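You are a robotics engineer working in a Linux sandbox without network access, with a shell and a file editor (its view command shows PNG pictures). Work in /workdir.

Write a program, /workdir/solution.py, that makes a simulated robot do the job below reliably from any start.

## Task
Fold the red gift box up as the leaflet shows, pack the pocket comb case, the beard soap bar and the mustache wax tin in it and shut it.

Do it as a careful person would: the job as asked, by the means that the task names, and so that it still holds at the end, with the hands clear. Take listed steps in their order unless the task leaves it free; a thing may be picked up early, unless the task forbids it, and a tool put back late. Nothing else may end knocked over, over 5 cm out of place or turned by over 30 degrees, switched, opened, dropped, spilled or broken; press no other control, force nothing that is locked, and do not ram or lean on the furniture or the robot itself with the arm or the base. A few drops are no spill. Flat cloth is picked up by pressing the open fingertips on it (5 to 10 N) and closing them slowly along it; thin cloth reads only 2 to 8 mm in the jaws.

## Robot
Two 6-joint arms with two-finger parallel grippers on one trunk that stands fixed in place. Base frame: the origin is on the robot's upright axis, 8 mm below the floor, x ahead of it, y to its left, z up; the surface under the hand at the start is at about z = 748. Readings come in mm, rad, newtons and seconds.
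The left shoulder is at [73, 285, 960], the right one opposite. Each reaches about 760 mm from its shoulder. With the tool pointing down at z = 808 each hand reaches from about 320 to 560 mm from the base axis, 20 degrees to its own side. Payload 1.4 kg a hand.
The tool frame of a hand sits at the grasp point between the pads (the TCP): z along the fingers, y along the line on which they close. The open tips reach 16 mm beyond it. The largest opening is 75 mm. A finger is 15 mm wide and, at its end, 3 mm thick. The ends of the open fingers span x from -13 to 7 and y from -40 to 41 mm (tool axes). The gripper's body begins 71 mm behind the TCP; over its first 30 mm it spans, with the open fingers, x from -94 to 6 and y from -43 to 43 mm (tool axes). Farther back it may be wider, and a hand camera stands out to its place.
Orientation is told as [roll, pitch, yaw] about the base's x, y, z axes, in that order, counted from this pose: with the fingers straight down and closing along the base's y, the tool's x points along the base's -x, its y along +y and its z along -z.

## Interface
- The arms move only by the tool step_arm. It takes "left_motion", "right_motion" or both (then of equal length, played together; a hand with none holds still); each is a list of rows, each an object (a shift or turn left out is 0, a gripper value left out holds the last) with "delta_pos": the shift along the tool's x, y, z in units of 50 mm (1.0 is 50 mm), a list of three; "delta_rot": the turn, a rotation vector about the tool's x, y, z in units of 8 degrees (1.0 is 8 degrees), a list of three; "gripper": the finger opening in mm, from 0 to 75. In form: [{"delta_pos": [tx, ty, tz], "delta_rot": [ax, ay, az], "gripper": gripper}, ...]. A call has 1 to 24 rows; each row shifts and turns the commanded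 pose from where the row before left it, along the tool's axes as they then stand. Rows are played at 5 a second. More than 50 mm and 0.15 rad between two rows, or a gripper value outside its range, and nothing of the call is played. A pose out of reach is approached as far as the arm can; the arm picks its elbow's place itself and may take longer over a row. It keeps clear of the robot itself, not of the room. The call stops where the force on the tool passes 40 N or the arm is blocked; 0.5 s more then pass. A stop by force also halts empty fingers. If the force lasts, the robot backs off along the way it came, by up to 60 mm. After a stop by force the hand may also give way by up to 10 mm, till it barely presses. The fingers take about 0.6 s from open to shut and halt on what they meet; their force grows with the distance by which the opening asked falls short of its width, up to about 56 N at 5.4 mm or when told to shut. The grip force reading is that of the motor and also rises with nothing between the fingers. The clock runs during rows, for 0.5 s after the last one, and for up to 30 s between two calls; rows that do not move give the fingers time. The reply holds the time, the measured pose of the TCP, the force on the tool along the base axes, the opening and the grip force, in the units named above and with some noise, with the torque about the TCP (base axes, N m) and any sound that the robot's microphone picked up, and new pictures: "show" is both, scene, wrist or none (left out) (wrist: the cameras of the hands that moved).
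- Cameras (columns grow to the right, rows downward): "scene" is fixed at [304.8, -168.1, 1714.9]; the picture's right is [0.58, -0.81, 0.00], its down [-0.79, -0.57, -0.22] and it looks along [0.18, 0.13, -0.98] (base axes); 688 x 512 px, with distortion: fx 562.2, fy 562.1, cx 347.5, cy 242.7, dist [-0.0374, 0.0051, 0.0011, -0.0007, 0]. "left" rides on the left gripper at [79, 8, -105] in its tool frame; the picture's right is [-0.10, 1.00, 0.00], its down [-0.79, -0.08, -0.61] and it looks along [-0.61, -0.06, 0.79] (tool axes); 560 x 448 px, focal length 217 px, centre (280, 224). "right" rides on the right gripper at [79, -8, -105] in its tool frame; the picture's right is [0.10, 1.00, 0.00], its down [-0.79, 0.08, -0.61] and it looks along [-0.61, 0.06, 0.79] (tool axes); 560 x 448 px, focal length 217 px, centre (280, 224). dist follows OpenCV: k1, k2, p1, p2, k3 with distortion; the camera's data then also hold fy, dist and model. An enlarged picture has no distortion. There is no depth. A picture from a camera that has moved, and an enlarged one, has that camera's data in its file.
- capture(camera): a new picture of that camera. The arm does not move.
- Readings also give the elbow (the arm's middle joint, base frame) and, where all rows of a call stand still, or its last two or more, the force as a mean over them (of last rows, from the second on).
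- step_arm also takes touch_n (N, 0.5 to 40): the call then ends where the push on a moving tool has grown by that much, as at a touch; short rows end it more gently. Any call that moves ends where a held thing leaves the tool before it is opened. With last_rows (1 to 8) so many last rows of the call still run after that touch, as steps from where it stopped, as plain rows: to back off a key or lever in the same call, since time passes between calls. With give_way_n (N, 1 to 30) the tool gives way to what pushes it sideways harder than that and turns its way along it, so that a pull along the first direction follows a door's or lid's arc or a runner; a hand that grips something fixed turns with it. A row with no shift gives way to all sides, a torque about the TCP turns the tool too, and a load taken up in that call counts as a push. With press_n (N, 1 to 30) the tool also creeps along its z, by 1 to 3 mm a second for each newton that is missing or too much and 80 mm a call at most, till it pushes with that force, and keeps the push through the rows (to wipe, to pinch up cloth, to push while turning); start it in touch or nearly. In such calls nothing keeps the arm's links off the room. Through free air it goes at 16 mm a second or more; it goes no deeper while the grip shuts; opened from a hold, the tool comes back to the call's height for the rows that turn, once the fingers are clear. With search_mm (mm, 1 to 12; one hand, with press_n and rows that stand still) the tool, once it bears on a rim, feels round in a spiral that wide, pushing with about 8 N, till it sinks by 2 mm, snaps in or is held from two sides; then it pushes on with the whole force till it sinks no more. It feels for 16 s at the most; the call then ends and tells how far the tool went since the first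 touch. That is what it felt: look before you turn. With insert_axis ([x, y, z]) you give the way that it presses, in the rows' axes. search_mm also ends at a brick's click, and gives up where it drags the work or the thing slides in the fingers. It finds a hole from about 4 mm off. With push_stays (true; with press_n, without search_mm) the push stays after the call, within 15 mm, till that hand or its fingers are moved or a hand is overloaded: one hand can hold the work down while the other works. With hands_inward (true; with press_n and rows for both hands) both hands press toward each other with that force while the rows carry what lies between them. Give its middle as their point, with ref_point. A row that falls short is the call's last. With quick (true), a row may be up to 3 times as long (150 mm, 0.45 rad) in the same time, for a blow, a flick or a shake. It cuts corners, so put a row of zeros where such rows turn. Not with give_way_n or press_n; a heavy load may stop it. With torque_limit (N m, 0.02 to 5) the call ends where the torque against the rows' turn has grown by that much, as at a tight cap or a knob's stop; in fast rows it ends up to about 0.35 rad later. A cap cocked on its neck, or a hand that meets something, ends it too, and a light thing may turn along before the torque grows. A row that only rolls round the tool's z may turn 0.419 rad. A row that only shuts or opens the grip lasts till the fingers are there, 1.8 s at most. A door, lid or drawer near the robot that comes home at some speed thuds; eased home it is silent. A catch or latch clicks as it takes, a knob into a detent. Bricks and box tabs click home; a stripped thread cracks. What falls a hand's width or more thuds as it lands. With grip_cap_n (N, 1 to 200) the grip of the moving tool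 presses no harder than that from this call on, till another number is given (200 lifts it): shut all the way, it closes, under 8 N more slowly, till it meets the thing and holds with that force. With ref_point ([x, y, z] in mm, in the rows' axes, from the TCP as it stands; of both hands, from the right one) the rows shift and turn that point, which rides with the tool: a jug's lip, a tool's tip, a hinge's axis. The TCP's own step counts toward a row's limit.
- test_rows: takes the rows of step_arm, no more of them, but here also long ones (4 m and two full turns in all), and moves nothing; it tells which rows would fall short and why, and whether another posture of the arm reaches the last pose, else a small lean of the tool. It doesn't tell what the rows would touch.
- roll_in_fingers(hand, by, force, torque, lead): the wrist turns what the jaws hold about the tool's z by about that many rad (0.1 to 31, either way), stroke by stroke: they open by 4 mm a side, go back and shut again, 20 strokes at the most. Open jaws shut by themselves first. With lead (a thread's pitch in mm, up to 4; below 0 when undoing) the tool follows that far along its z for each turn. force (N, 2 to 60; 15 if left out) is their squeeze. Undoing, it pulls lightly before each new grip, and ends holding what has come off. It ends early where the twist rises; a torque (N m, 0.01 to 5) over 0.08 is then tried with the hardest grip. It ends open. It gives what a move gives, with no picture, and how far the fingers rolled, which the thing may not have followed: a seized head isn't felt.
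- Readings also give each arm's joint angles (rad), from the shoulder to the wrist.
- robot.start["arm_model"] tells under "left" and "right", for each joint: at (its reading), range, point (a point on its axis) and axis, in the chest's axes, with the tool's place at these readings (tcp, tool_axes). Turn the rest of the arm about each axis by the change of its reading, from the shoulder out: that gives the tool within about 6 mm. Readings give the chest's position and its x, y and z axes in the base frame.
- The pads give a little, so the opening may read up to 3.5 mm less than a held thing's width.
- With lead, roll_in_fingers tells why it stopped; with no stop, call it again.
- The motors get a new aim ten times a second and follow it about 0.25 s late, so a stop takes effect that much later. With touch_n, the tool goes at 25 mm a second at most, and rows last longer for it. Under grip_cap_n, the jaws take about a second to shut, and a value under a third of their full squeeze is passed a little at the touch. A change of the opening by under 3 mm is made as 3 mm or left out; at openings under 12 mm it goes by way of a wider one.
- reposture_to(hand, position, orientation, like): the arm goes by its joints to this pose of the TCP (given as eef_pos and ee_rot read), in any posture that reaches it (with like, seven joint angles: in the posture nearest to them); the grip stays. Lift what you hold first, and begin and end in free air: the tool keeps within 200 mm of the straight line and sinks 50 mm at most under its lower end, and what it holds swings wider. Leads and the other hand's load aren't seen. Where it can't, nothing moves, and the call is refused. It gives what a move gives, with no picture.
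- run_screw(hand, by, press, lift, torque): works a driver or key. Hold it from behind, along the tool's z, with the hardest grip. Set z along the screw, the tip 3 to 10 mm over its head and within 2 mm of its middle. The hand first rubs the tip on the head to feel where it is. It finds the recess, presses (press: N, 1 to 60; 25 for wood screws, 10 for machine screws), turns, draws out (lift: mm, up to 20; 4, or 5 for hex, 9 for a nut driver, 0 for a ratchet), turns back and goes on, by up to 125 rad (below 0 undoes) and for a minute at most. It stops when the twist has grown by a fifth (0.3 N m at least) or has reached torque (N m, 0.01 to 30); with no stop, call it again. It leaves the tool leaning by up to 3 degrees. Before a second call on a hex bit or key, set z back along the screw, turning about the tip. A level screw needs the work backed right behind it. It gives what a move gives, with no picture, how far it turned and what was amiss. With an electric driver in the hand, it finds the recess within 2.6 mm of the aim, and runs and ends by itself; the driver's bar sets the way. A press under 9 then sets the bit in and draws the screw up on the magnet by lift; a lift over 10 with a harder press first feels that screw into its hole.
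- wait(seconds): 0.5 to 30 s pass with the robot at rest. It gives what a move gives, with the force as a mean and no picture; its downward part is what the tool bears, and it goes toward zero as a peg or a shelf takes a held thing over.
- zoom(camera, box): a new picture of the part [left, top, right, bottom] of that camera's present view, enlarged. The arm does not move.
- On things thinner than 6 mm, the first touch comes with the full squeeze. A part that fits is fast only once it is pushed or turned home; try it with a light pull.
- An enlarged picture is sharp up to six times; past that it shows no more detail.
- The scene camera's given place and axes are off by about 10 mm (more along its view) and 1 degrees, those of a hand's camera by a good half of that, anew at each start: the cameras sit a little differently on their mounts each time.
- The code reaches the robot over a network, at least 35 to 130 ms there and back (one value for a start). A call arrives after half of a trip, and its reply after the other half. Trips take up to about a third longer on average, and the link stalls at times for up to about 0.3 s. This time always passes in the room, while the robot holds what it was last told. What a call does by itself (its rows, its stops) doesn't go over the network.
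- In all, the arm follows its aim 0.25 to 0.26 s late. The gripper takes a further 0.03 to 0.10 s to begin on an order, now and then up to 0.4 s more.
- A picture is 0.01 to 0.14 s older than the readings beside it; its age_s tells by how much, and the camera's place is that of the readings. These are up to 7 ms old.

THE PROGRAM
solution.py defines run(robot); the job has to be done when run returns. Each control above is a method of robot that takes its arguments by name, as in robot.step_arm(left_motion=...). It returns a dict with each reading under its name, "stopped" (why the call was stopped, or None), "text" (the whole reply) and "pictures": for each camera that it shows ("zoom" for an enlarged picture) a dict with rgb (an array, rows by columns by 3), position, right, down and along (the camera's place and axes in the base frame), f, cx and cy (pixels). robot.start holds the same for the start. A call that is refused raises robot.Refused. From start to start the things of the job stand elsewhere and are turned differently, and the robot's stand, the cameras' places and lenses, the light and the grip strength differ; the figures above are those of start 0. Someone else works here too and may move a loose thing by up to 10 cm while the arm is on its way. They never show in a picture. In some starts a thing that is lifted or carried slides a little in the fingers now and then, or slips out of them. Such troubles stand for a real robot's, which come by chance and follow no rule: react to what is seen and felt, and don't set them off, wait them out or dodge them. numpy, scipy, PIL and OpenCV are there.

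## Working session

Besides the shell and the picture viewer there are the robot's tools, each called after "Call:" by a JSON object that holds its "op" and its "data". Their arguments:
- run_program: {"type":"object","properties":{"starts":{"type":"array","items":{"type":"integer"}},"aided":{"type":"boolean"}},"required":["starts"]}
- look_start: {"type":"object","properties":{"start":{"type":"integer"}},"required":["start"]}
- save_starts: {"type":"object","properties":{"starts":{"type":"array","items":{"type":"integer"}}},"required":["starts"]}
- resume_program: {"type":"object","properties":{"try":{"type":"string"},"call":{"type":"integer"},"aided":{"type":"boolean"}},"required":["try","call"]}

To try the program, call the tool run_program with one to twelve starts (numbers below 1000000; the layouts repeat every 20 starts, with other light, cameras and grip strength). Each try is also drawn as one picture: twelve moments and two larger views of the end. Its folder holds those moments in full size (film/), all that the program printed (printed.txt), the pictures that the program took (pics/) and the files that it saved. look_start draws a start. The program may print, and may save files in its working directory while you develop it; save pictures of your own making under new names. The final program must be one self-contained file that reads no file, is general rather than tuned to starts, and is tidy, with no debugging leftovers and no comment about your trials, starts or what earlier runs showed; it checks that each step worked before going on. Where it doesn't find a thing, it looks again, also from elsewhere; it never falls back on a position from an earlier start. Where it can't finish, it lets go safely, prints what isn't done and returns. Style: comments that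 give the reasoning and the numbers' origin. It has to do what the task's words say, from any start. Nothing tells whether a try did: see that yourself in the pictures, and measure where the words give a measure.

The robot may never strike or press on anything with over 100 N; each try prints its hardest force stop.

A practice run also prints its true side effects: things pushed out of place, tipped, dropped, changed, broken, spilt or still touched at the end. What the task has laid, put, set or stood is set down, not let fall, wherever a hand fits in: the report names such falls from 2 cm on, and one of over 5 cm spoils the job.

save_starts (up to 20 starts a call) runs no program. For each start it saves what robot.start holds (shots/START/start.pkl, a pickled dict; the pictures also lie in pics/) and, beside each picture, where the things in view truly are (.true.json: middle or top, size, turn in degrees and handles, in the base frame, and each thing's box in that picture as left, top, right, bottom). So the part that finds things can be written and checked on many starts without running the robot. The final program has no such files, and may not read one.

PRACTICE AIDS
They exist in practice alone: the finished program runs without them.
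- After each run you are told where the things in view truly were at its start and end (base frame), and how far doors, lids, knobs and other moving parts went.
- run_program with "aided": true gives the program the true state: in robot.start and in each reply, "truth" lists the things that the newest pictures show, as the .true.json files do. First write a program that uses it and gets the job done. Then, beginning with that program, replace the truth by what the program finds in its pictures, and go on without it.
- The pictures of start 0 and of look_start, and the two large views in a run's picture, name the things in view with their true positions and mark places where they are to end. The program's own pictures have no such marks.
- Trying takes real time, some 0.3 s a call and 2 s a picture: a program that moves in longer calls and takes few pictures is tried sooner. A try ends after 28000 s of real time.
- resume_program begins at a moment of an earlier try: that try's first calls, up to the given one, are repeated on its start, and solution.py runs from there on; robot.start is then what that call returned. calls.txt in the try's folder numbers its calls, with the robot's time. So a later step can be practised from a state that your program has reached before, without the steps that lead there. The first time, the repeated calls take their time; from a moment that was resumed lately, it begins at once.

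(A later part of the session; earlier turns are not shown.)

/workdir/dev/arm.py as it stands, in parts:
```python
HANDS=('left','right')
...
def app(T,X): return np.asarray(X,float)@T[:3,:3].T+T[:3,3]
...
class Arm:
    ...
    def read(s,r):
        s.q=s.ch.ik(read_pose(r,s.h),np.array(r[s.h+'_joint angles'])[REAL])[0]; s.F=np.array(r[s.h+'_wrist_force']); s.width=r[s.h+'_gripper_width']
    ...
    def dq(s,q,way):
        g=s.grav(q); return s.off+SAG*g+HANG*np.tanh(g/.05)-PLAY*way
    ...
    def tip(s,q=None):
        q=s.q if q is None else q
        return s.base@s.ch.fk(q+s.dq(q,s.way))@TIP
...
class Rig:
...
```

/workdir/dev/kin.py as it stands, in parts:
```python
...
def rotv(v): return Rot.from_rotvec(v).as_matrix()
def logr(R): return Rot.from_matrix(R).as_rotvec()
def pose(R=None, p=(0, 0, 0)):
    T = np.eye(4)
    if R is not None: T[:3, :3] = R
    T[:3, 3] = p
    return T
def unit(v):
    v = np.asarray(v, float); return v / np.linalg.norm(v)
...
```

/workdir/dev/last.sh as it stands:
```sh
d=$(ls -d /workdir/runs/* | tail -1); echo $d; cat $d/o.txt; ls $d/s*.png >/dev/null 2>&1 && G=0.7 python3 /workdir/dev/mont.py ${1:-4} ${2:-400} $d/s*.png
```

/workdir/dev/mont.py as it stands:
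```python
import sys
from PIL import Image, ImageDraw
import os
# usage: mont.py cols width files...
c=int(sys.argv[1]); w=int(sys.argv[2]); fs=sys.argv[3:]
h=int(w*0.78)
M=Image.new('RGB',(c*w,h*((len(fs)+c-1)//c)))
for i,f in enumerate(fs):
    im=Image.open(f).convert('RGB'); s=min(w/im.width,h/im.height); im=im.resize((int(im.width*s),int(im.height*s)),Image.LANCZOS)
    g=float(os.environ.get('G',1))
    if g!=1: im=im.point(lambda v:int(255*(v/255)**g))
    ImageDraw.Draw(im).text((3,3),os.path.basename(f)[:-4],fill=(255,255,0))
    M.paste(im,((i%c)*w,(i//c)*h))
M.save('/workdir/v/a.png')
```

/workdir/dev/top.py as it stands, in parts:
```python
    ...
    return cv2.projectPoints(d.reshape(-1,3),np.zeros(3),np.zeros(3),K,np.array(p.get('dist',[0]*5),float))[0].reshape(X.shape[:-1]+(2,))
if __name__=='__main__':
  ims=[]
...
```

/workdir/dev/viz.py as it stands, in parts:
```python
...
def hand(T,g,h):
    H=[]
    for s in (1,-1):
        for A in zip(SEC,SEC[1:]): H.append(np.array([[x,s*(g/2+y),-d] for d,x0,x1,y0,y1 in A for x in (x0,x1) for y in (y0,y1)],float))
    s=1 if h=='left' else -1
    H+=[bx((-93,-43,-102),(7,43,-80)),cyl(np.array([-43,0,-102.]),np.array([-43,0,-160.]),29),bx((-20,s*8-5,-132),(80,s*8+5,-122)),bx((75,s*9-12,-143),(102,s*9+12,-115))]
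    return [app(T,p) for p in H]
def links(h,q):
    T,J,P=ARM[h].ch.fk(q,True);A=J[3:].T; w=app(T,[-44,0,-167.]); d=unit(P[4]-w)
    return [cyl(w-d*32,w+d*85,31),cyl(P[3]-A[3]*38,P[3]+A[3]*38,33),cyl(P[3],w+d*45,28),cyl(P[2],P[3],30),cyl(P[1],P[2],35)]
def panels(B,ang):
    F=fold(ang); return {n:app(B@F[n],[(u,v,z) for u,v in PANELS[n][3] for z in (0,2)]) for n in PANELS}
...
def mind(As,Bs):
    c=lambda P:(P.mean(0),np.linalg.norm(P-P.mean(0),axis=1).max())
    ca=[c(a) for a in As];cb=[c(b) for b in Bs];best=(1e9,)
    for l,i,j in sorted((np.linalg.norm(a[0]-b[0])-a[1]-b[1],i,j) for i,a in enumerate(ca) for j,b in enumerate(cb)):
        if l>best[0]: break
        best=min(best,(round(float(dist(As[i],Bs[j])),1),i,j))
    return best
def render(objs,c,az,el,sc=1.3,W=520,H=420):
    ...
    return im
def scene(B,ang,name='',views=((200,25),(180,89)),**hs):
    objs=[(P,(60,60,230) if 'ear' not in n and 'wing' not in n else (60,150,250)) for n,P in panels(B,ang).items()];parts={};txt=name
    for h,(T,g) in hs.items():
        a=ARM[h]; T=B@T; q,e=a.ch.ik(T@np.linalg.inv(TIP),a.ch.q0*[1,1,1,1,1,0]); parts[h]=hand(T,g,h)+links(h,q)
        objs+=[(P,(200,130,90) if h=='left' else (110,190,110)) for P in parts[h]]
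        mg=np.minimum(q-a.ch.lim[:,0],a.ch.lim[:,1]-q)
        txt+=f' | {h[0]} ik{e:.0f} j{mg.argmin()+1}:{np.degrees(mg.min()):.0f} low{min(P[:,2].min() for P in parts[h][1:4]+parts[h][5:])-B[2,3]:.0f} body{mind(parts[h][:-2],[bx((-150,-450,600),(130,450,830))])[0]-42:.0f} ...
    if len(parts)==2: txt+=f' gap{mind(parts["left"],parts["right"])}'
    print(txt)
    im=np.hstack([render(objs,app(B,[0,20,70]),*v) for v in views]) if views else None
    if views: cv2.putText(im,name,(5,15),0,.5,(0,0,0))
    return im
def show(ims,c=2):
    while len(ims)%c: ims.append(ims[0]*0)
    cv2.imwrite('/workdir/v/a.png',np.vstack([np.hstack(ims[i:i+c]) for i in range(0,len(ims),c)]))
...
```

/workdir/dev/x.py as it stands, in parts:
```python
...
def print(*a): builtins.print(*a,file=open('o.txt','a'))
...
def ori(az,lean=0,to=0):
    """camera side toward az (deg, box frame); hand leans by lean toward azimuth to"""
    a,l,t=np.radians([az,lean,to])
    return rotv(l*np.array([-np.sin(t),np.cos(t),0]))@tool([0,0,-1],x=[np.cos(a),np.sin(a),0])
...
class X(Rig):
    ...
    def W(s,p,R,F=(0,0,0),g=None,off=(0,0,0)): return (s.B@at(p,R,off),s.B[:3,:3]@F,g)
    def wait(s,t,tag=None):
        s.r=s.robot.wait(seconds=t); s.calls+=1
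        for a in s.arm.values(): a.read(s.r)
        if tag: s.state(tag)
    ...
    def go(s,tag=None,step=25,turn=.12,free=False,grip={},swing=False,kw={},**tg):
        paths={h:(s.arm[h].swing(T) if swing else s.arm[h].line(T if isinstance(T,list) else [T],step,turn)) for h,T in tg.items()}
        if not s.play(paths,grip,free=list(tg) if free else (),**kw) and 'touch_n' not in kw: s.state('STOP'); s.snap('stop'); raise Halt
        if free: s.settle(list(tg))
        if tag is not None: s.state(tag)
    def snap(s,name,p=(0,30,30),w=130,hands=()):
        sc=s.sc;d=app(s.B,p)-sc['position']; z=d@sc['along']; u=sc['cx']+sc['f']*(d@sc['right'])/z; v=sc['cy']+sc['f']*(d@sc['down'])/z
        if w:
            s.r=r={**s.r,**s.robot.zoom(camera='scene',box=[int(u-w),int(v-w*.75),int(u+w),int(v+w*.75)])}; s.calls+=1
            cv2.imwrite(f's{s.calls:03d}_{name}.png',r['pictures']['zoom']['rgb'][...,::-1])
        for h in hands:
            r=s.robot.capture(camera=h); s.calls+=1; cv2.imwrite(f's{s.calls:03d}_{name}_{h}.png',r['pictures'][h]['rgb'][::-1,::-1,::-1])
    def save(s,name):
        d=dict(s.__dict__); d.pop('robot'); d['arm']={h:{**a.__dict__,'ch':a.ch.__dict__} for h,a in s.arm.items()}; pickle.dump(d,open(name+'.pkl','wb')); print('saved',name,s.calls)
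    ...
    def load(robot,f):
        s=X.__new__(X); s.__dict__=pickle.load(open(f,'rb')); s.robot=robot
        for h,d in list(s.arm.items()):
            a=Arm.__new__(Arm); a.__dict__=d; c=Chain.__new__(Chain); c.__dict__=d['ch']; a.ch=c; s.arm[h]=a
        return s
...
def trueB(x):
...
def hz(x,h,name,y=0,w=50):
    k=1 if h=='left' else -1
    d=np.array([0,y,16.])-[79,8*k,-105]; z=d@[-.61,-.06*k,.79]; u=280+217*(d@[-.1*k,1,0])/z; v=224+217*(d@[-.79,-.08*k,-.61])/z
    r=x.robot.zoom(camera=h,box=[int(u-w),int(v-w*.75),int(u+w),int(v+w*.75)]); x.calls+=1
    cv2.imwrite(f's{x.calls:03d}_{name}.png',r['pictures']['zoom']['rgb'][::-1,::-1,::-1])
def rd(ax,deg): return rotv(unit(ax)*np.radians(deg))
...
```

View /workdir/v/a.png

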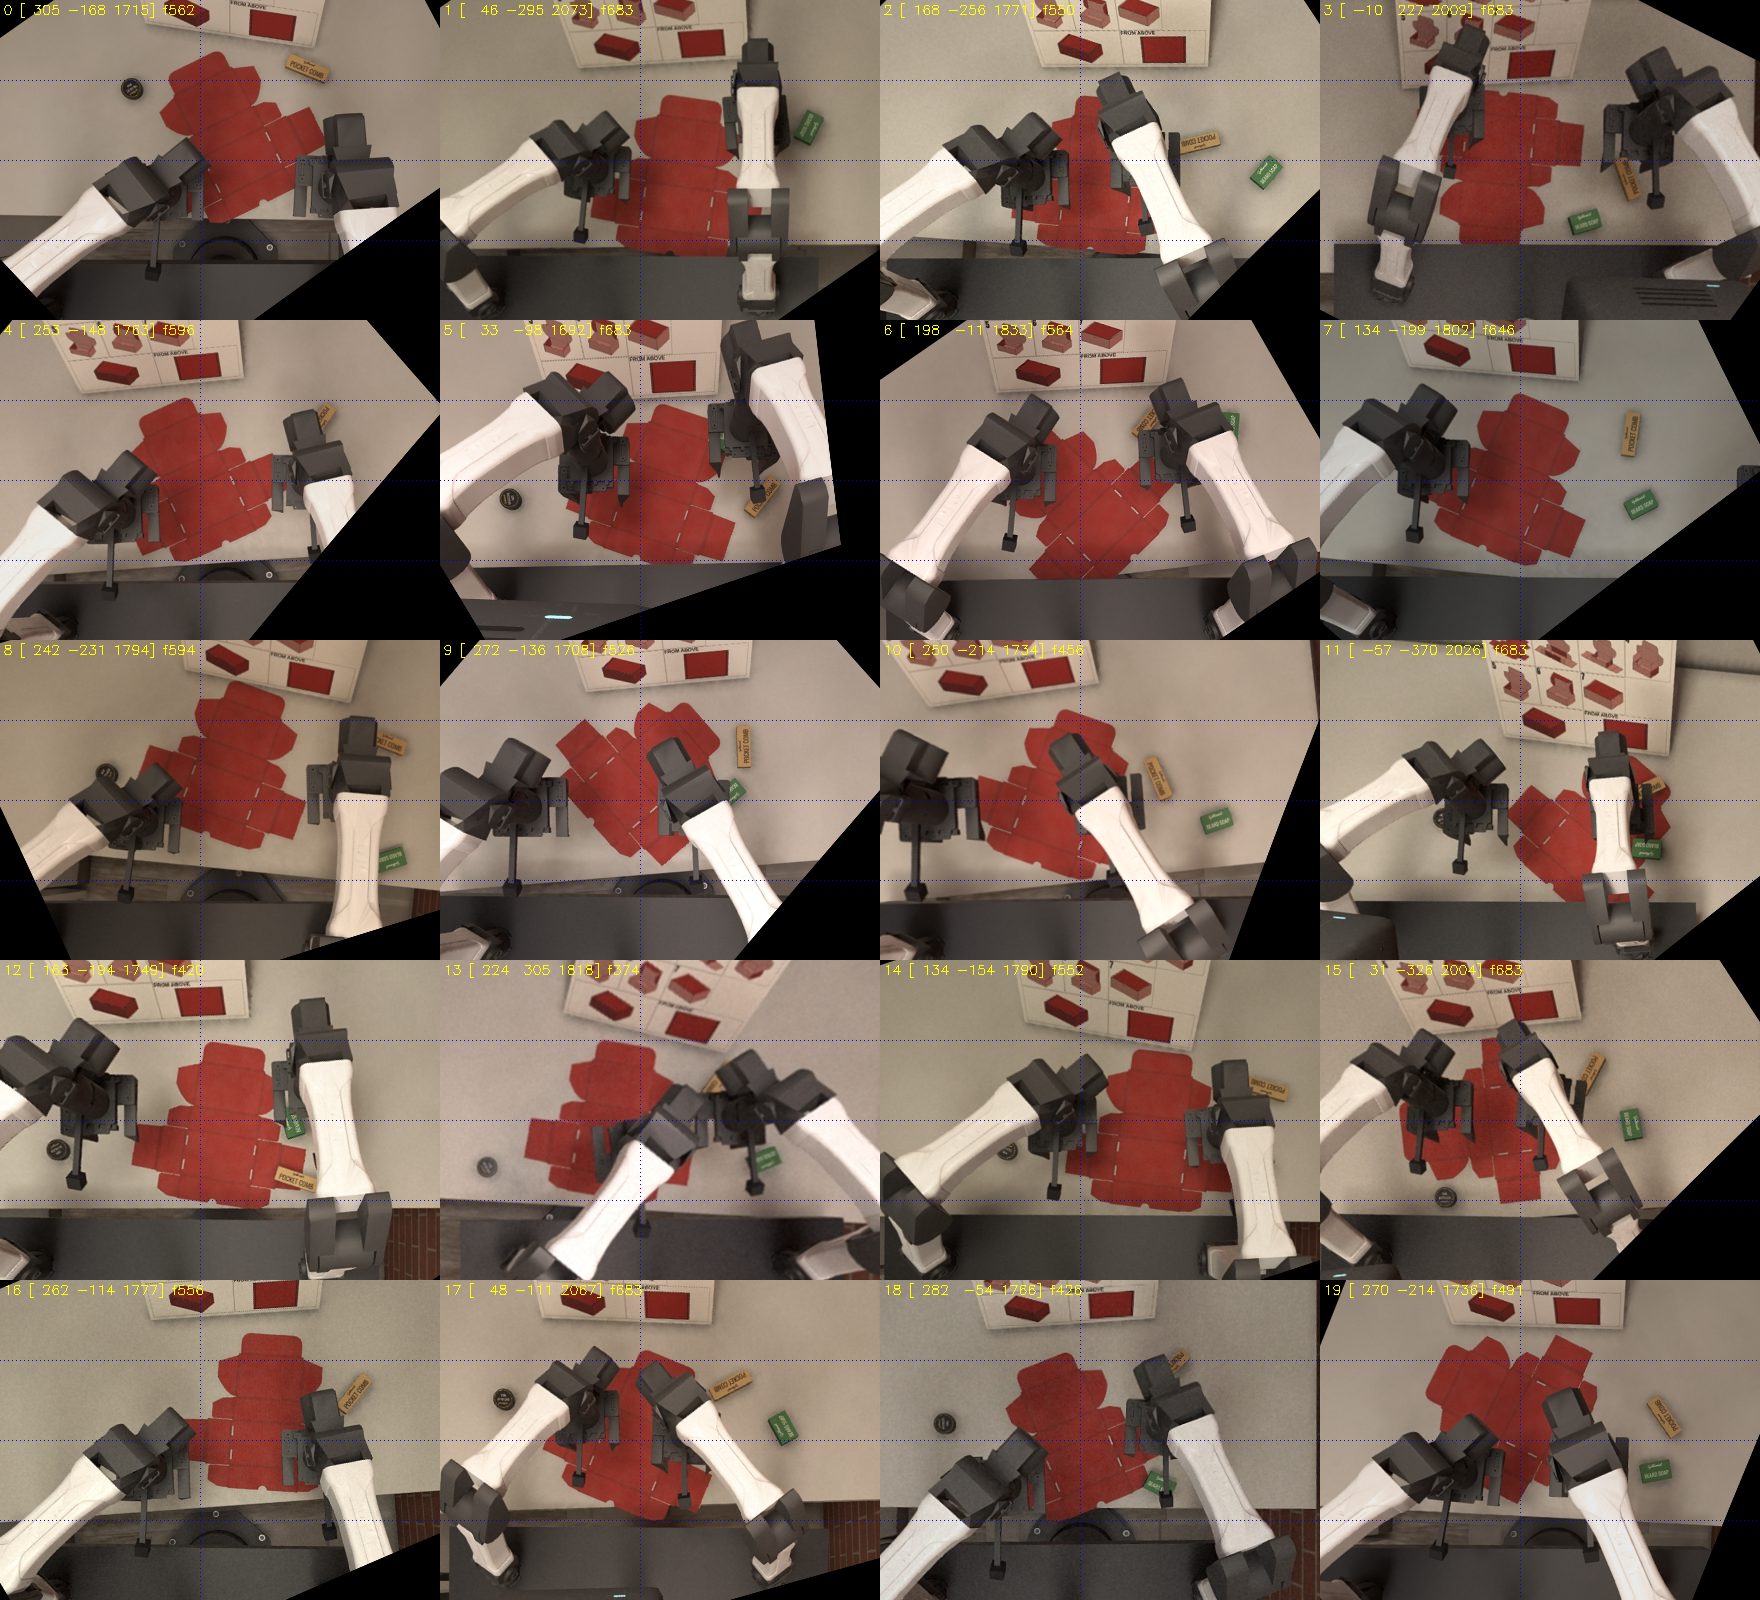

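```bash
cd /workdir
cd dev; cat > prim.py <<'EOF'
def O(lean,rock=0,yaw=0): return rd([0,0,1],yaw+1e-9)@rd([0,1,0],lean+1e-9)@rd([1,0,0],-rock+1e-9)@ori(270)
def look(x):
    x.r={**x.r,**x.robot.capture(camera='scene')}; x.calls+=1; trueB(x)
def drag(x,goal,p0=(125,10)):
    P=x.P; W=x.W; G=pose(rd([0,0,1],goal[2]),[goal[0],goal[1],x.B[2,3]])
    for k in range(6):
        D=np.linalg.inv(x.B)@G; d=D[:3,3]; an=np.degrees(logr(D[:3,:3])[2])
        if np.linalg.norm(d)<8 and abs(an)<3: break
        Rw={h:x.B[:3,:3].T@rd([0,0,1],-90)@R for h,R in zip(HANDS,(ori(200,20,190),ori(340,20,350)))}; p={'left':np.array([-p0[0],p0[1],4.]),'right':np.array([p0[0],p0[1],4.])}
        if k==0: x.go(swing=True,grip=dict(left=0,right=0),**{h:P(p[h]+[0,0,30],Rw[h]) for h in HANDS})
        x.go(free=True,**{h:P(p[h]+[0,0,6],Rw[h]) for h in HANDS})
        N=4
        pt=lambda h,t:rd([0,0,1],an*t+1e-9)@p[h]+t*d
        x.go('drag',step=10,**{h:[W(p[h],Rw[h],(0,0,-N))]*2+[W(pt(h,t),Rw[h],4*unit(pt(h,t+.01)-pt(h,t))+[0,0,-N]) for t in (.05,.25,.5,.75,1,1,1)]+[W(pt(h,1),Rw[h],[0,0,-N]),W(pt(h,1)+[0,0,20],Rw[h])] for h in HANDS})
        look(x)
EOF
cat > e5.py <<'EOF'
def run(robot):
    x=X(robot,2); P=x.P; W=x.W
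    drag(x,(330,0,-90))
    RL=ori(180,40,190)
    x.go(swing=True,left=P([-60,-30,25],RL),right=P([125,180,50],O(8)),grip=dict(right=40))
    x.go(left=P([-60,-30,12],RL),free=True)
    x.go('hold',step=4,left=W([-60,-30,6],RL,(0,0,-18)))
    x.save('a')
    off=(7,-20,0); R=O(8,-2,-4)
    def arc(t,R,N=2.5,u=129.5,r=116):
        return W([u,56+r*np.cos(np.radians(t)),r*np.sin(np.radians(t))],R,(-N,0,0),off=off)
    x.go(right=W([134,172,6],R,off=off),free=True)
    x.go('down',step=4,right=W([133,172,0],R,(0,0,-1),off=off))
    x.go('edge',step=4,right=W([129.5,172,0],R,(-3,0,-1),off=off)); hz(x,'right','edge',-20)
    x.go('1',step=5,right=arc(8,O(8,15,-4)))
    x.go('2',step=8,right=arc(15,O(20,15,4))); hz(x,'right','2',-20)
    x.go('3',step=10,right=[arc(30,O(35,0,4),2),arc(45,O(40,-15,4),1.5)]); hz(x,'right','3',-20)
    x.wait(3)
    x.go('rel',right=arc(40,O(40,-15,4),0,170))
    x.snap('a')
    x.save('b')
EOF
cat kin.py arm.py x.py prim.py e5.py > ../solution.py
```

```text
(no output)
```

Call:
{"op": "run_program", "data": {"starts": [2], "aided": true}}

```text
start 2: the program crashed; ended at 56 s after 49 calls; force stops 0; side effects: gift box is still touched; gift box right dust is still touched; picture: runs/021_start2/film.png
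truly, at the start (base frame, mm): red gift box middle [294.0, -11.0, 740.0], turned -96.0 degrees; pocket comb case middle [451.0, -274.0, 747.0], turned 103.0 degrees; red gift box inside top [298.0, -12.0, 741.0], turned -96.0 degrees; beard soap bar middle [376.0, -442.0, 749.0], turned -41.0 degrees; mustache wax tin middle [416.0, 338.0, 748.0], turned 178.0 degrees; red gift box front wall middle [210.0, -2.0, 740.0], turned to 0.0 degrees (shut 90.0, open 0.0); red gift box left outer wall middle [306.0, 106.0, 740.0], turned to -0.0 degrees (shut 90.0, open 0.0); red gift box left front ear middle [223.0, 107.0, 740.0], turned to -0.0 degrees (shut 90.0, open 0.0); red gift box left wall top middle [310.0, 137.0, 740.0], turned to 0.0 degrees (shut 90.0, open 0.0); red gift box right wall top middle [279.0, -159.0, 740.0], turned to 0.0 degrees (shut 90.0, open 0.0); red gift box right inner wall middle [276.0, -190.0, 740.0], turned to 0.0 degrees (shut 90.0, open 0.0); red gift box back wall middle [379.0, -20.0, 740.0], turned to -0.0 degrees (shut 90.0, open 0.0); red gift box right outer wall middle [282.0, -128.0, 740.0], turned to -0.0 degrees (shut 90.0, open 0.0); red gift box left back ear middle [389.0, 90.0, 740.0], turned to 0.0 degrees (shut 90.0, open 0.0); red gift box left inner wall middle [313.0, 167.0, 740.0], turned to 0.0 degrees (shut 90.0, open 0.0); red gift box right back ear middle [366.0, -130.0, 740.0], turned to 0.0 degrees (shut 90.0, open 0.0)
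truly, at the end (base frame, mm): red gift box middle [326.0, -1.0, 740.0], turned -89.0 degrees; pocket comb case middle [451.0, -274.0, 747.0], turned 103.0 degrees; red gift box inside top [330.0, -1.0, 741.0], turned -89.0 degrees; beard soap bar middle [376.0, -442.0, 749.0], turned -41.0 degrees; mustache wax tin middle [416.0, 338.0, 748.0], turned 178.0 degrees; red gift box right lid wing middle [498.0, -100.0, 740.0], turned to -0.0 degrees (shut 90.0, open 0.0); red gift box left outer wall middle [324.0, 117.0, 740.0], turned to 0.0 degrees (shut 90.0, open 0.0); red gift box left front ear middle [240.0, 108.0, 740.0], turned to 0.0 degrees (shut 90.0, open 0.0); red gift box left wall top middle [323.0, 148.0, 740.0], turned to 0.2 degrees (shut 90.0, open 0.0); red gift box front wall middle [241.0, -2.0, 740.0], turned to 0.0 degrees (shut 90.0, open 0.0); red gift box right back ear middle [411.0, -110.0, 740.0], turned to 0.0 degrees (shut 90.0, open 0.0); red gift box left inner wall middle [323.0, 179.0, 741.0], turned to -0.0 degrees (shut 90.0, open 0.0); red gift box lid middle [494.0, 2.0, 740.0], turned to -0.0 degrees (shut 90.0, open 0.0); red gift box left back ear middle [407.0, 111.0, 740.0], turned to 0.0 degrees (shut 90.0, open 0.0); red gift box tuck flap middle [575.0, 3.0, 740.0], turned to 0.0 degrees (shut 90.0, open 0.0); red gift box back wall middle [411.0, 0.0, 740.0], turned to 0.0 degrees (shut 90.0, open 0.0)
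truly, parts that move: red gift box front wall turns from 90 (shut) to 0 (open) degrees: 0 at the start, 0 to 0 on the way, 0 at the end; red gift box left outer wall turns from 90 (shut) to 0 (open) degrees: -0 at the start, -0 to -0 on the way, 0 at the end; red gift box left front ear turns from 90 (shut) to 0 (open) degrees: -0 at the start, -0 to -0 on the way, 0 at the end; red gift box left wall top turns from 90 (shut) to 0 (open) degrees: 0 at the start, 0 to 0.2 on the way, 0.2 at the end; red gift box right wall top turns from 90 (shut) to 0 (open) degrees: 0 at the start, 0 to 0.3 on the way, 0.3 at the end; red gift box right inner wall turns from 90 (shut) to 0 (open) degrees: 0 at the start, 0 to 0 on the way, -0 at the end; red gift box back wall turns from 90 (shut) to 0 (open) degrees: -0 at the start, -0 to -0 on the way, 0 at the end; red gift box right outer wall turns from 90 (shut) to 0 (open) degrees: -0 at the start, -0 to -0 on the way, -0 at the end
Traceback (most recent call last):
  File "solution.py", line 248, in run
    x.go('1',step=5,right=arc(8,O(8,15,-4)))
    ~~~~^^^^^^^^^^^^^^^^^^^^^^^^^^^^^^^^^^^^
  File "solution.py", line 179, in go
    paths={h:(s.arm[h].swing(T) if swing else s.arm[h].line(T if isinstance(T,list) else [T],step,turn)) for h,T in tg.items()}
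                                              ~~~~~~~~~~~~~^^^^^^^^^^^^^^^^^^^^^^^^^^^^^^^^^^^^^^^^^^^^
  File "solution.py", line 100, in line
    t=(i+1)/n; q=s.solve(between(A,B,t),q); out.append((q,FA+t*(FB-FA),gA+t*(gB-gA)))
                 ~~~~~~~^^^^^^^^^^^^^^^^^^
  File "solution.py", line 91, in solve
    if e>1: raise Unreachable(f'{s.h} {e:.1f} {np.round(qt,2)} {np.round(T[:3,3])}')
            ^^^^^^^^^^^^^^^^^^^^^^^^^^^^^^^^^^^^^^^^^^^^^^^^^^^^^^^^^^^^^^^^^^^^^^^^
<run_path>.Unreachable: right 11.5 [0.3 1.4 0.6 1.4 1.4 0.3] [ 503. -112.  756.]
```

```bash
cd /workdir; sh dev/last.sh 4 400
```

```text
/workdir/runs/021_start2
7 drag L[-138.8   34.8   25.8] F[ 0  0 -1] R[106.8  59.6  25.4] F[ 0  1 -2] box[-11  24   1] y-97 t0
B [319.   -2.5 739. ] -97.06384507519788
12 drag L[-125.8    8.3   25. ] F[ 0  2 -1] R[119.2  38.6  23.9] F[ 0 -1 -1] box[-5 -2  1] y-94 t0
B [317.9   3.  739. ] -93.91469646834872
19 drag L[-123.5   14.2   24.6] F[ 0 -1 -1] R[127.1  32.6  24. ] F[0 0 0] box[0 3 1] y-94 t0
B [320.9   3.  739. ] -93.91469646834872
26 drag L[-120.1   11.5   25.7] F[ 0  0 -1] R[125.2  28.6  22. ] F[0 0 0] box[ 0 18  1] y-91 t0
B [338.9   2.  739. ] -91.22250565743273
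33 drag L[-120.4   -0.7   25.7] F[ 0  0 -1] R[127.1   4.3  23.4] F[0 0 0] box[  4 -15   1] y-90 t0
B [323.9  -1.7 739. ] -90.04103202894797
41 hold L[-68.8 -42.2   1.7] F[-2 -1 24] R[121.5 178.9  50.9] F[ 2 -3  0] box[0 0 1] y-90 t0
saved a 41
47 down L[-68.9 -42.3   1.5] F[-2 -1 24] R[116.1 182.7   3.8] F[0 1 1] box[0 0 1] y-90 t0
48 edge L[-68.9 -42.2   1.5] F[-2 -2 24] R[105.6 183.7   4.1] F[2 2 0] box[-1  1  1] y-89 t0
```

View /workdir/v/a.png

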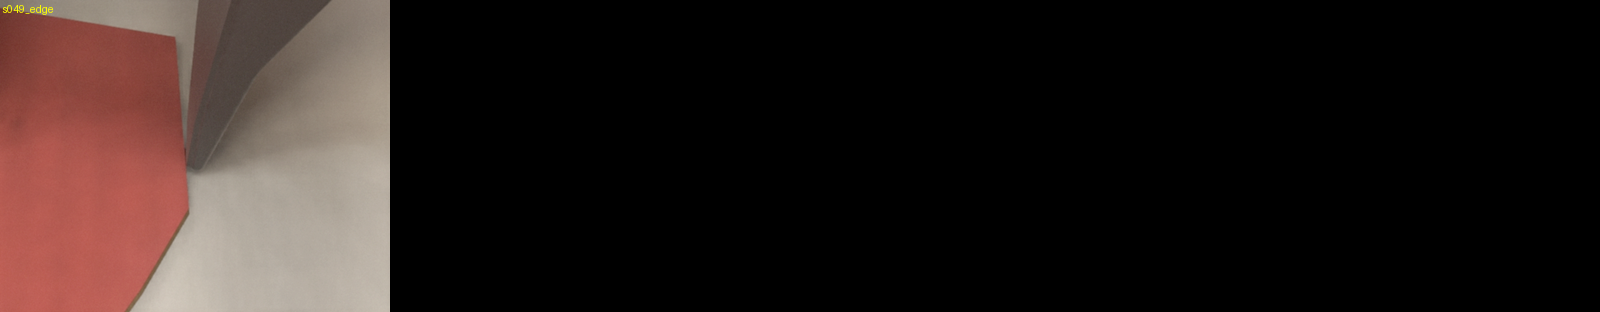

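```bash
cd /workdir/dev; cat > dry.py <<'EOF'
# dry run of ../solution.py (experiments): checks reach, body and arm gaps, renders tagged steps
import sys,os,viz
from kin import *
os.makedirs('/tmp/dry',exist_ok=True); os.chdir('/tmp/dry')
G={'__name__':'sol'}; exec(open('/workdir/solution.py').read(),G)
G['print']=lambda *a:None
X=G['X']; Rig=G['Rig']; ims=[]; want=sys.argv[1:]
def parts(s,h,q,g):
    a=s.arm[h]; T=a.tip(q); qt=q+a.dq(q,a.way)
    return viz.hand(T,g,h)+[viz.app(a.base,P) for P in viz.links(h,qt)]
def bodygap(ps):
    P=np.vstack(ps[:-2]); return np.hypot(np.maximum(P[:,0]-130,0),np.maximum(P[:,2]-830,0)).min()-42
def play(s,paths,grip={},free=(),**kw):
    n=max([len(p) for p in paths.values()]+[1]); gap=(999,);body=999;low=999;mg=(999,)
    for k in range(n):
        for h,p in paths.items():
            a=s.arm[h]
            if p: a.goal,a.force,a.g=p[min(k,len(p)-1)]; a.q=a.goal
            m=np.degrees(np.minimum(a.q-a.ch.lim[:,0],a.ch.lim[:,1]-a.q)); mg=min(mg,(round(m.min()),h[0]+str(m.argmin()+1)))
        for h in grip: s.arm[h].g=grip[h]
        if k%3==2 or k==n-1:
            pp={h:parts(s,h,a.q,a.g) for h,a in s.arm.items()}
            gap=min(gap,viz.mind(pp['left'],pp['right'])); body=min(body,*[bodygap(p) for p in pp.values()])
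            low=min(low,*[min(P[:,2].min() for P in p[6:])-s.B[2,3] for p in pp.values()])
    s.info=f'rows {n} joint {mg} gap {gap} body {body:.0f} low {low:.0f}'; s.pp=pp
    if gap[0]<15 or body<10 or low<10 or mg[0]<4: print('   WARN',s.info)
    return True
def state(s,tag=''):
    ang=getattr(s,'ang',{}); pn=viz.panels(s.B,ang); hit=[]
    for h in s.pp:
        for n,P in pn.items():
            d=viz.mind(s.pp[h],[P])
            if d[0]<6 and n!='base': hit.append(f'{h[0]}{d[1]}:{n}={d[0]:.0f}')
    print(tag,s.info,*hit)
    if tag.strip() in want:
        objs=[(P,(60,60,230) if 'ear' not in n and 'wing' not in n else (60,150,250)) for n,P in pn.items()]+[(P,(200,130,90) if h=='left' else (110,190,110)) for h in s.pp for P in s.pp[h]]
        im=np.hstack([viz.render(objs,viz.app(s.B,[0,20,70]),*v,sc=1.1,W=420,H=330) for v in eval(os.environ.get('V','((200,25),(180,89))'))]); viz.cv2.putText(im,tag,(5,15),0,.5,(0,0,0)); ims.append(im)
Rig.play=play; Rig.settle=lambda *a,**k:None; X.state=state; X.snap=X.save=lambda *a,**k:None
X.wait=lambda s,t,tag=None:None
G['hz']=G['look']=lambda *a,**k:None
def drag(x,goal,*a,**k):
    d0(x,goal,*a,**k,n=1); x.B=pose(rotv([0,0,np.radians(goal[2])]),[goal[0],goal[1],x.B[2,3]])
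d0=G.get('drag'); G['drag']=drag
class R: start=viz.ST
try: G['run'](R)
finally:
    if ims: viz.show(ims)
EOF
sed -i 's/def drag(x,goal,p0=(125,10)):/def drag(x,goal,p0=(125,10),n=6):/; s/for k in range(6):/for k in range(n):/; s/np.linalg.norm(d)<8 and abs(an)<3/np.linalg.norm(d)<12 and abs(an)<4/' prim.py
cat > mk.sh <<'EOF'
cd /workdir/dev; cat kin.py arm.py x.py prim.py e5.py > ../solution.py; python3 dry.py "$@" 2>&1 | grep -v '^  File\|^    \|^Trace'
EOF
cat > e5.py <<'EOF'
def run(robot):
    x=X.load(robot,'/workdir/runs/021_start2/a.pkl'); P=x.P; W=x.W
    off=(7,-20,0); R=O(8,-2,-4)
    def arc(t,R,N=2.5,u=129.5,r=116,off=off,d=0):
        x.ang={'back':t}; c,s=np.cos(np.radians(t)),np.sin(np.radians(t))
        return W([u,56+r*c+d*s,r*s-d*c],R,(-N,0,0),off=off)
    x.go(right=W([134,172,6],R,off=off),free=True,kw=dict(show='scene'))
    x.go('down',step=4,right=W([133,172,0],R,(0,0,-2),off=off))
    x.go('edge',step=4,right=W([129.5,172,0],R,(-3,0,-1.5),off=off))
    x.go('1',step=5,right=arc(8,O(12,0,-4)))
    x.go('2',step=8,right=arc(18,O(22,0,4))); hz(x,'right','2',-20)
    x.go('3',step=10,right=[arc(30,O(35,-5,4),2),arc(45,O(40,-15,4),1.5)]); hz(x,'right','3',-20)
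    x.wait(3)
    x.go('rel',right=arc(40,O(40,-15,4),0,180))
    x.snap('a')
    x.save('b')
    R=O(45,-10)
    x.go('under',right=[arc(6,R,0,170),arc(6,R,0,108)],grip=dict(right=0))
    for t in (30,60,90,115):
        x.go('t%d'%t,step=15,right=[arc(t-15,R,0,108),arc(t,R,0,108)])
    x.snap('b')
    x.save('c')
    RL=ori(180,40,190)
    x.go('leave',left=[W([-68,-42,3],RL),W([-80,-42,20],RL),W([-180,-42,25],RL)])
    for t in (140,165):
        x.go('t%d'%t,step=15,right=[arc(t-12,R,0,108),arc(t,R,0,108)])
    x.wait(10,'held'); x.snap('c')
    x.go('rel',step=15,right=[arc(t,R,0,108) for t in (150,135,120,105,90)]+[arc(85,R,0,180)])
    x.snap('d'); x.state(); x.save('d')
EOF
sh mk.sh 3 t90 t115 t165
```

```text
down rows 2 joint (43, 'r4') gap (183.5, 8, 11) body 59 low 30 r4:right wing=4
edge rows 2 joint (43, 'r4') gap (180.4, 8, 11) body 59 low 30 r4:right wing=2
1 rows 4 joint (40, 'r4') gap (186.8, 8, 11) body 59 low 30 r4:right wing=1
2 rows 4 joint (40, 'r4') gap (212.2, 8, 11) body 59 low 30 r4:right wing=1
3 rows 7 joint (44, 'r4') gap (202.0, 8, 0) body 59 low 30 r4:right wing=1
rel rows 3 joint (50, 'r5') gap (244.9, 8, 0) body 59 low 30
under rows 6 joint (45, 'r5') gap (217.4, 8, 11) body 59 low 30
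t30 rows 5 joint (47, 'r5') gap (212.4, 8, 11) body 59 low 30 r4:right wing=5
t60 rows 6 joint (47, 'r5') gap (183.2, 8, 0) body 59 low 30 r4:right wing=0
t90 rows 6 joint (48, 'r5') gap (151.2, 8, 0) body 59 low 30 r4:right wing=0
t115 rows 5 joint (39, 'r3') gap (137.7, 2, 0) body 59 low 30 l8:lid=2 r4:right wing=6
leave rows 12 joint (20, 'l3') gap (136.0, 2, 0) body 56 low 26 r4:right wing=6
t140 rows 4 joint (26, 'r3') gap (252.7, 2, 0) body 28 low 48
   WARN rows 4 joint (18, 'r3') gap (260.5, 6, 0) body -17 low 48
t165 rows 4 joint (18, 'r3') gap (260.5, 6, 0) body -17 low 48
   WARN rows 20 joint (19, 'r3') gap (251.8, 2, 0) body 8 low 48
rel rows 20 joint (19, 'r3') gap (251.8, 2, 0) body 8 low 48
 rows 20 joint (19, 'r3') gap (251.8, 2, 0) body 8 low 48
```

View /workdir/v/a.png

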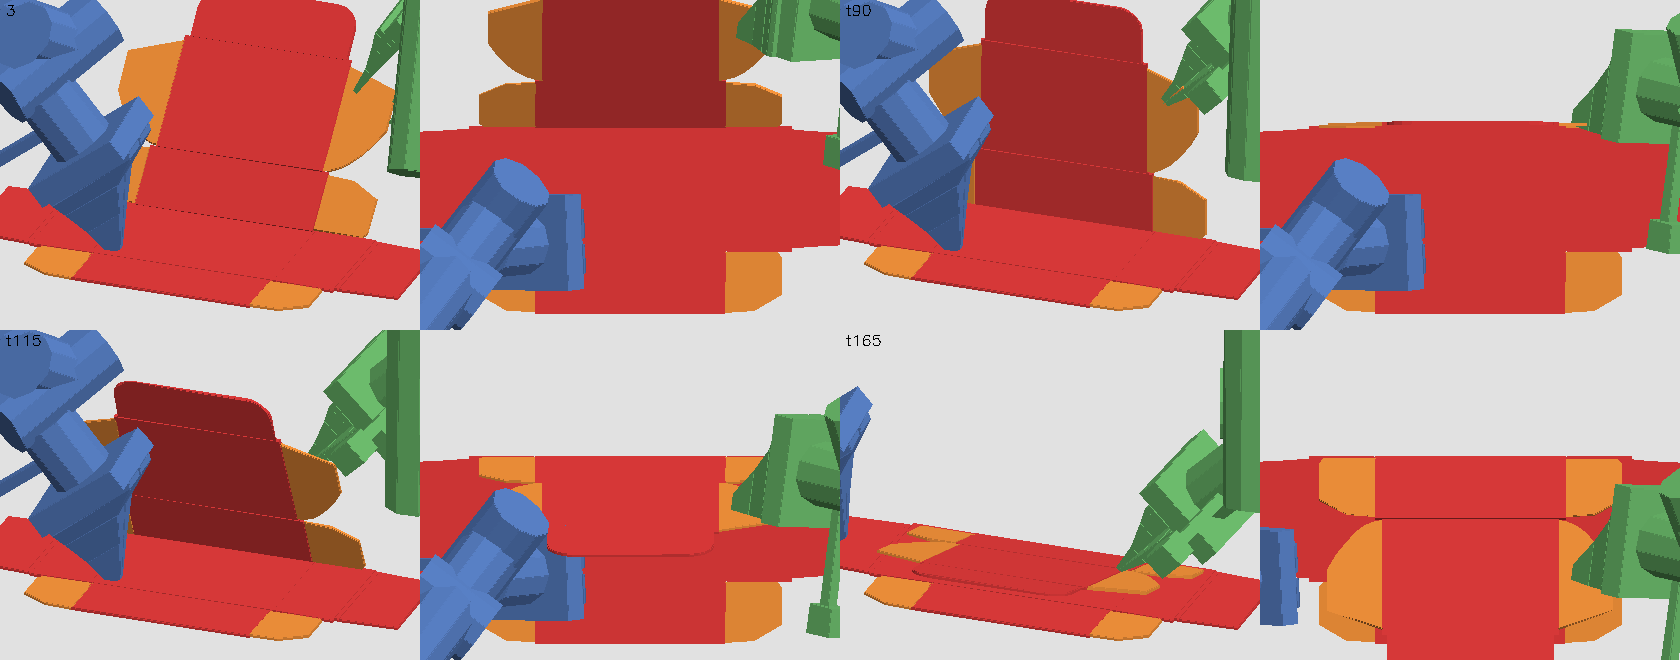

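```bash
cd /workdir/dev; cat > e5.py <<'EOF'
def run(robot):
    x=X.load(robot,'/workdir/runs/021_start2/a.pkl'); P=x.P; W=x.W
    off=(7,-20,0); R=O(8,-2,-4)
    def arc(t,R,N=2.5,u=129.5,r=116,off=off,d=0,D=0):
        x.ang={'back':t}; c,s=np.cos(np.radians(t)),np.sin(np.radians(t))
        return W([u,56+r*c+d*s,r*s-d*c],R,(-N,0,-D),off=off)
    x.go(right=W([134,172,6],R,off=off),free=True,kw=dict(show='scene'))
    x.go('down',step=4,right=W([133,172,0],R,(0,0,-2),off=off))
    x.go('edge',step=4,right=W([129.5,172,0],R,(-3,0,-1.5),off=off))
    x.go('1',step=5,right=arc(8,O(12,0,-4)))
    x.go('2',step=8,right=arc(18,O(22,0,4))); hz(x,'right','2',-20)
    x.go('3',step=10,right=[arc(30,O(35,-5,4),2),arc(45,O(40,-15,4),1.5)]); hz(x,'right','3',-20)
    x.wait(3)
    x.go('rel',right=arc(40,O(40,-15,4),0,180))
    x.snap('a')
    x.save('b')
    R=O(45,-5); A=lambda t,u=108,D=0:arc(t,R,0,u,122,(5,0,0),3,D)
    x.go('under',right=[A(7,170),A(7)],grip=dict(right=0))
    for t in (30,60,90,108):
        x.go('t%d'%t,step=15,right=[A(t-15),A(t)])
    x.wait(5)
    x.snap('b')
    x.go('rel',step=15,right=[A(90),A(75),A(55),A(55,180)])
    RL=ori(180,40,190)
    x.go('leave',left=[W([-68,-42,3],RL),W([-80,-42,20],RL),W([-160,-20,35],RL)],right=A(90,220))
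    x.save('c')
    look(x); drag(x,(385,0,-90),(170,-10))
    x.go(swing=True,left=P([-65,-35,25],RL),right=A(80,220)[0])
    x.go(left=P([-65,-35,10],RL),free=True)
    x.go('hold',step=4,left=[W([-65,-35,3],RL,(0,0,-3))]*3+[W([-65,-35,3],RL,(0,0,-15))])
    x.go('in',right=[A(48,180),A(48)])
    x.save('d')
    x.go('t108',step=15,right=[A(65),A(80),A(95),A(108,D=1.5)],kw=dict(show='scene'))
    x.go('leave',left=[W([-65,-35,3],RL),W([-80,-35,20],RL),W([-190,-35,25],RL)])
    for t in (125,145,168):
        x.go('t%d'%t,step=15,right=[A(t-10,D=1.5),A(t,D=1.5)])
    x.wait(10,'held'); x.snap('c')
    x.go('rel',step=15,right=[A(t) for t in (150,135,120,105,90)]+[A(85,180)])
    x.snap('d'); x.state(); x.save('e')
EOF
sh mk.sh | grep -v '^[a-z0-9]* rows'
```

```text
(no output)
```

Call:
{"op": "resume_program", "data": {"try": "runs/021_start2", "call": 41, "aided": true}}

```text
start 2: the program crashed; ended at 156 s after 74 calls; force stops 0; side effects: none; picture: runs/022_start2/film.png
truly, at the start (base frame, mm): red gift box middle [294.0, -11.0, 740.0], turned -96.0 degrees; pocket comb case middle [451.0, -274.0, 747.0], turned 103.0 degrees; red gift box inside top [298.0, -12.0, 741.0], turned -96.0 degrees; beard soap bar middle [376.0, -442.0, 749.0], turned -41.0 degrees; mustache wax tin middle [416.0, 338.0, 748.0], turned 178.0 degrees; red gift box front wall middle [210.0, -2.0, 740.0], turned to 0.0 degrees (shut 90.0, open 0.0); red gift box left outer wall middle [306.0, 106.0, 740.0], turned to -0.0 degrees (shut 90.0, open 0.0); red gift box left front ear middle [223.0, 107.0, 740.0], turned to -0.0 degrees (shut 90.0, open 0.0); red gift box left wall top middle [310.0, 137.0, 740.0], turned to 0.0 degrees (shut 90.0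, open 0.0); red gift box right wall top middle [279.0, -159.0, 740.0], turned to 0.0 degrees (shut 90.0, open 0.0); red gift box right inner wall middle [276.0, -190.0, 740.0], turned to 0.0 degrees (shut 90.0, open 0.0); red gift box back wall middle [379.0, -20.0, 740.0], turned to -0.0 degrees (shut 90.0, open 0.0); red gift box right outer wall middle [282.0, -128.0, 740.0], turned to -0.0 degrees (shut 90.0, open 0.0); red gift box left back ear middle [389.0, 90.0, 740.0], turned to 0.0 degrees (shut 90.0, open 0.0); red gift box left inner wall middle [313.0, 167.0, 740.0], turned to 0.0 degrees (shut 90.0, open 0.0); red gift box right back ear middle [366.0, -130.0, 740.0], turned to 0.0 degrees (shut 90.0, open 0.0)
truly, at the end (base frame, mm): red gift box middle [334.0, 6.0, 740.0], turned -86.0 degrees; pocket comb case middle [451.0, -274.0, 747.0], turned 103.0 degrees; red gift box inside top [338.0, 6.0, 741.0], turned -86.0 degrees; beard soap bar middle [376.0, -442.0, 749.0], turned -41.0 degrees; mustache wax tin middle [416.0, 338.0, 748.0], turned 178.0 degrees; red gift box right front ear middle [258.0, -110.0, 740.0], turned to 0.0 degrees (shut 90.0, open 0.0); red gift box left inner wall middle [323.0, 185.0, 741.0], turned to 0.0 degrees (shut 90.0, open 0.0); red gift box right outer wall middle [342.0, -111.0, 740.0], turned to 0.0 degrees (shut 90.0, open 0.0); red gift box left wall top middle [325.0, 155.0, 740.0], turned to -0.0 degrees (shut 90.0, open 0.0); red gift box right wall top middle [344.0, -142.0, 740.0], turned to -0.0 degrees (shut 90.0, open 0.0); red gift box right inner wall middle [346.0, -173.0, 740.0], turned to 0.0 degrees (shut 90.0, open 0.0); red gift box left outer wall middle [327.0, 123.0, 740.0], turned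 to 0.1 degrees (shut 90.0, open 0.0); red gift box left front ear middle [244.0, 111.0, 740.0], turned to 0.0 degrees (shut 90.0, open 0.0); red gift box front wall middle [250.0, 1.0, 740.0], turned to 0.0 degrees (shut 90.0, open 0.0); red gift box right back ear middle [425.0, -99.0, 740.0], turned to 0.0 degrees (shut 90.0, open 0.0); red gift box left back ear middle [410.0, 122.0, 740.0], turned to 0.0 degrees (shut 90.0, open 0.0)
truly, parts that move: red gift box front wall turns from 90 (shut) to 0 (open) degrees: 0 at the start, 0 to 0 on the way, 0 at the end; red gift box left outer wall turns from 90 (shut) to 0 (open) degrees: -0 at the start, -0 to 0.1 on the way, 0.1 at the end; red gift box left front ear turns from 90 (shut) to 0 (open) degrees: -0 at the start, -0 to -0 on the way, 0 at the end; red gift box left wall top turns from 90 (shut) to 0 (open) degrees: 0 at the start, -0.1 to 0.2 on the way, -0 at the end; red gift box right wall top turns from 90 (shut) to 0 (open) degrees: 0 at the start, 0 to 0.3 on the way, -0 at the end; red gift box right inner wall turns from 90 (shut) to 0 (open) degrees: 0 at the start, 0 to 0.1 on the way, 0 at the end; red gift box back wall turns from 90 (shut) to 0 (open) degrees: -0 at the start, -0 to -0 on the way, -0 at the end; red gift box right outer wall turns from 90 (shut) to 0 (open) degrees: -0 at the start, -0 to 0.1 on the way, 0 at the end
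Traceback (most recent call last):
  File "solution.py", line 269, in run
    x.go('t%d'%t,step=15,right=[A(t-10,D=1.5),A(t,D=1.5)])
    ~~~~^^^^^^^^^^^^^^^^^^^^^^^^^^^^^^^^^^^^^^^^^^^^^^^^^^
  File "solution.py", line 180, in go
    if not s.play(paths,grip,free=list(tg) if free else (),**kw) and 'touch_n' not in kw: s.state('STOP'); s.snap('stop'); raise Halt
                                                                                                                           ^^^^^^^^^^
<run_path>.Halt
```

```bash
cd /workdir; sh dev/last.sh 3 450
```

```text
/workdir/runs/022_start2
43 down L[-68.8 -42.1   1.3] F[-2 -1 23] R[116.8 179.3   2.7] F[0 1 7] box[0 0 1] y-90 t0
44 edge L[-68.8 -42.1   1.3] F[-2 -1 25] R[107.1 180.6   3.5] F[2 0 2] box[-1  1  1] y-90 t0
45 1 L[-68.7 -42.1   1.3] F[-4 -1 24] R[ 95.8 177.   20.3] F[ 0  0 -1] box[-1  1  1] y-89 t0 Rlg=1
46 2 L[-68.7 -42.1   1.3] F[-3 -1 24] R[ 97.3 170.   44.5] F[-1  2  0] box[-1  1  1] y-89 t0 Rlg=1
48 3 L[-68.7 -42.1   1.3] F[-3 -1 24] R[109.8 141.9  98. ] F[-1  3  0] box[-1  1  1] y-89 t0 Rlg=1
51 rel L[-68.6 -42.1   1.4] F[-3 -3 24] R[165.3 149.9  87.6] F[ 1 -2  0] box[-1  1  1] y-89 t0 Rlg=1
saved b 52
53 under L[-68.6 -42.1   1.4] F[-1 -1 24] R[110.1 182.6  13.7] F[-1  0 -1] box[-1  1  1] y-89 t0 Rlg=1
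54 t30 L[-68.5 -42.1   1.4] F[-3 -1 24] R[107.1 167.3  57.7] F[2 3 0] box[-1  1  1] y-89 t0 Rlg=1
55 t60 L[-68.5 -42.1   1.4] F[-2 -1 25] R[107.7 124.2 105.1] F[ 1  3 -1] box[-1  1  1] y-89 t0 Rlg=1
56 t90 L[-68.4 -42.1   1.4] F[-3 -2 25] R[108.2  63.7 122.3] F[ 1  3 -1] box[-1  1  1] y-89 t0
57 t108 L[-68.5 -42.    1.4] F[-3 -2 25] R[107.6  25.4 117.9] F[ 1  3 -1] box[-1  1  1] y-89 t0
60 rel L[-68.3 -42.    1.6] F[-3 -2 23] R[176.4 132.9  97.8] F[-1 -2  0] box[-1  1  1] y-89 t0 Rlg=1
61 leave L[-160.4  -17.4   36.6] F[ 1 -1  0] R[219.5  64.2 121.7] F[ 1  1 -1] box[-2  0  1] y-89 t0
saved c 61
B [323.9  -0.4 739. ] -89.3447574332993
68 drag L[-172.5   54.4   25.1] F[ 0  0 -1] R[171.1  49.9  26.1] F[ 0  1 -1] box[-1 -2  1] y-91 t0 Rlg=1
B [321.6   0.7 739. ] -90.97394738237783
75 drag L[-171.4   51.    24.1] F[ 0  0 -1] R[170.5  53.9  23.3] F[ 0  0 -1] box[1 0 1] y-90 t0 Rlg=1
B [322.3  -0.3 739. ] -89.7266520768384
81 drag L[-171.7   54.9   24.3] F[ 0  1 -1] R[170.8  50.6  21.6] F[ 0 -1  0] box[-1  2  1] y-90 t0 Rlg=1
B [323.9   1.  739. ] -89.99814006525361
88 drag L[-169.1   51.5   24. ] F[-1  0 -1] R[170.   50.5  23.4] F[ 0  0 -2] box[-4 -2  1] y-90 t0 Rlg=1
B [321.6   5.  739. ] -90.27103488290247
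94 drag L[-167.7   53.9   23.7] F[ 1  1 -1] R[177.6  54.3  22.8] F[ 1  0 -1] box[-3  0  1] y-89 t0 Rlg=1
B [321.6   8.  739. ] -89.56351830682483
101 drag L[-163.3   55.    24.1] F[1 0 0] R[179.7  53.1  21.4] F[ 0  0 -1] box[ 0 11  1] y-86 t0
B [332.9   8.  739. ] -86.08158226737072
108 hold L[-69.9 -40.9   1.3] F[-5 -2 26] R[220.   85.  118.9] F[-1 -1  0] box[1 1 1] y-86 t0
109 in L[-69.6 -40.7   1.5] F[-5 -3 24] R[111.  145.8  85.8] F[ 1  2 -2] box[1 1 1] y-86 t0 Rlg=1
saved d 109
110 t108 L[-69.5 -40.6   1.6] F[-6 -3 25] R[111.1  25.3 113. ] F[1 2 0] box[1 1 1] y-86 t0
111 leave L[-188.9  -41.1   22.7] F[ 1  0 -1] R[110.5  25.  112. ] F[ 1  1 -1] box[2 1 1] y-86 t0
112 t125 L[-189.3  -40.4   23.1] F[ 1  0 -1] R[110.8  -7.8  96.1] F[ 0  1 -1] box[2 1 1] y-86 t0
113 t145 L[-189.3  -40.4   23.1] F[ 1  0 -2] R[111.5 -37.3  69.1] F[0 0 2] box[2 1 1] y-86 t0
  !! 114 ["right hand out of reach, approached as far as the arm can: row 4 (row 4: the arm would meet the robot's body; short by 11.0 mm and 0.0 rad)"]
114 STOP L[-189.3  -40.4   23.1] F[ 0  0 -1] R[112.2 -56.3  34.8] F[1 0 1] box[2 1 1] y-86 t0
```

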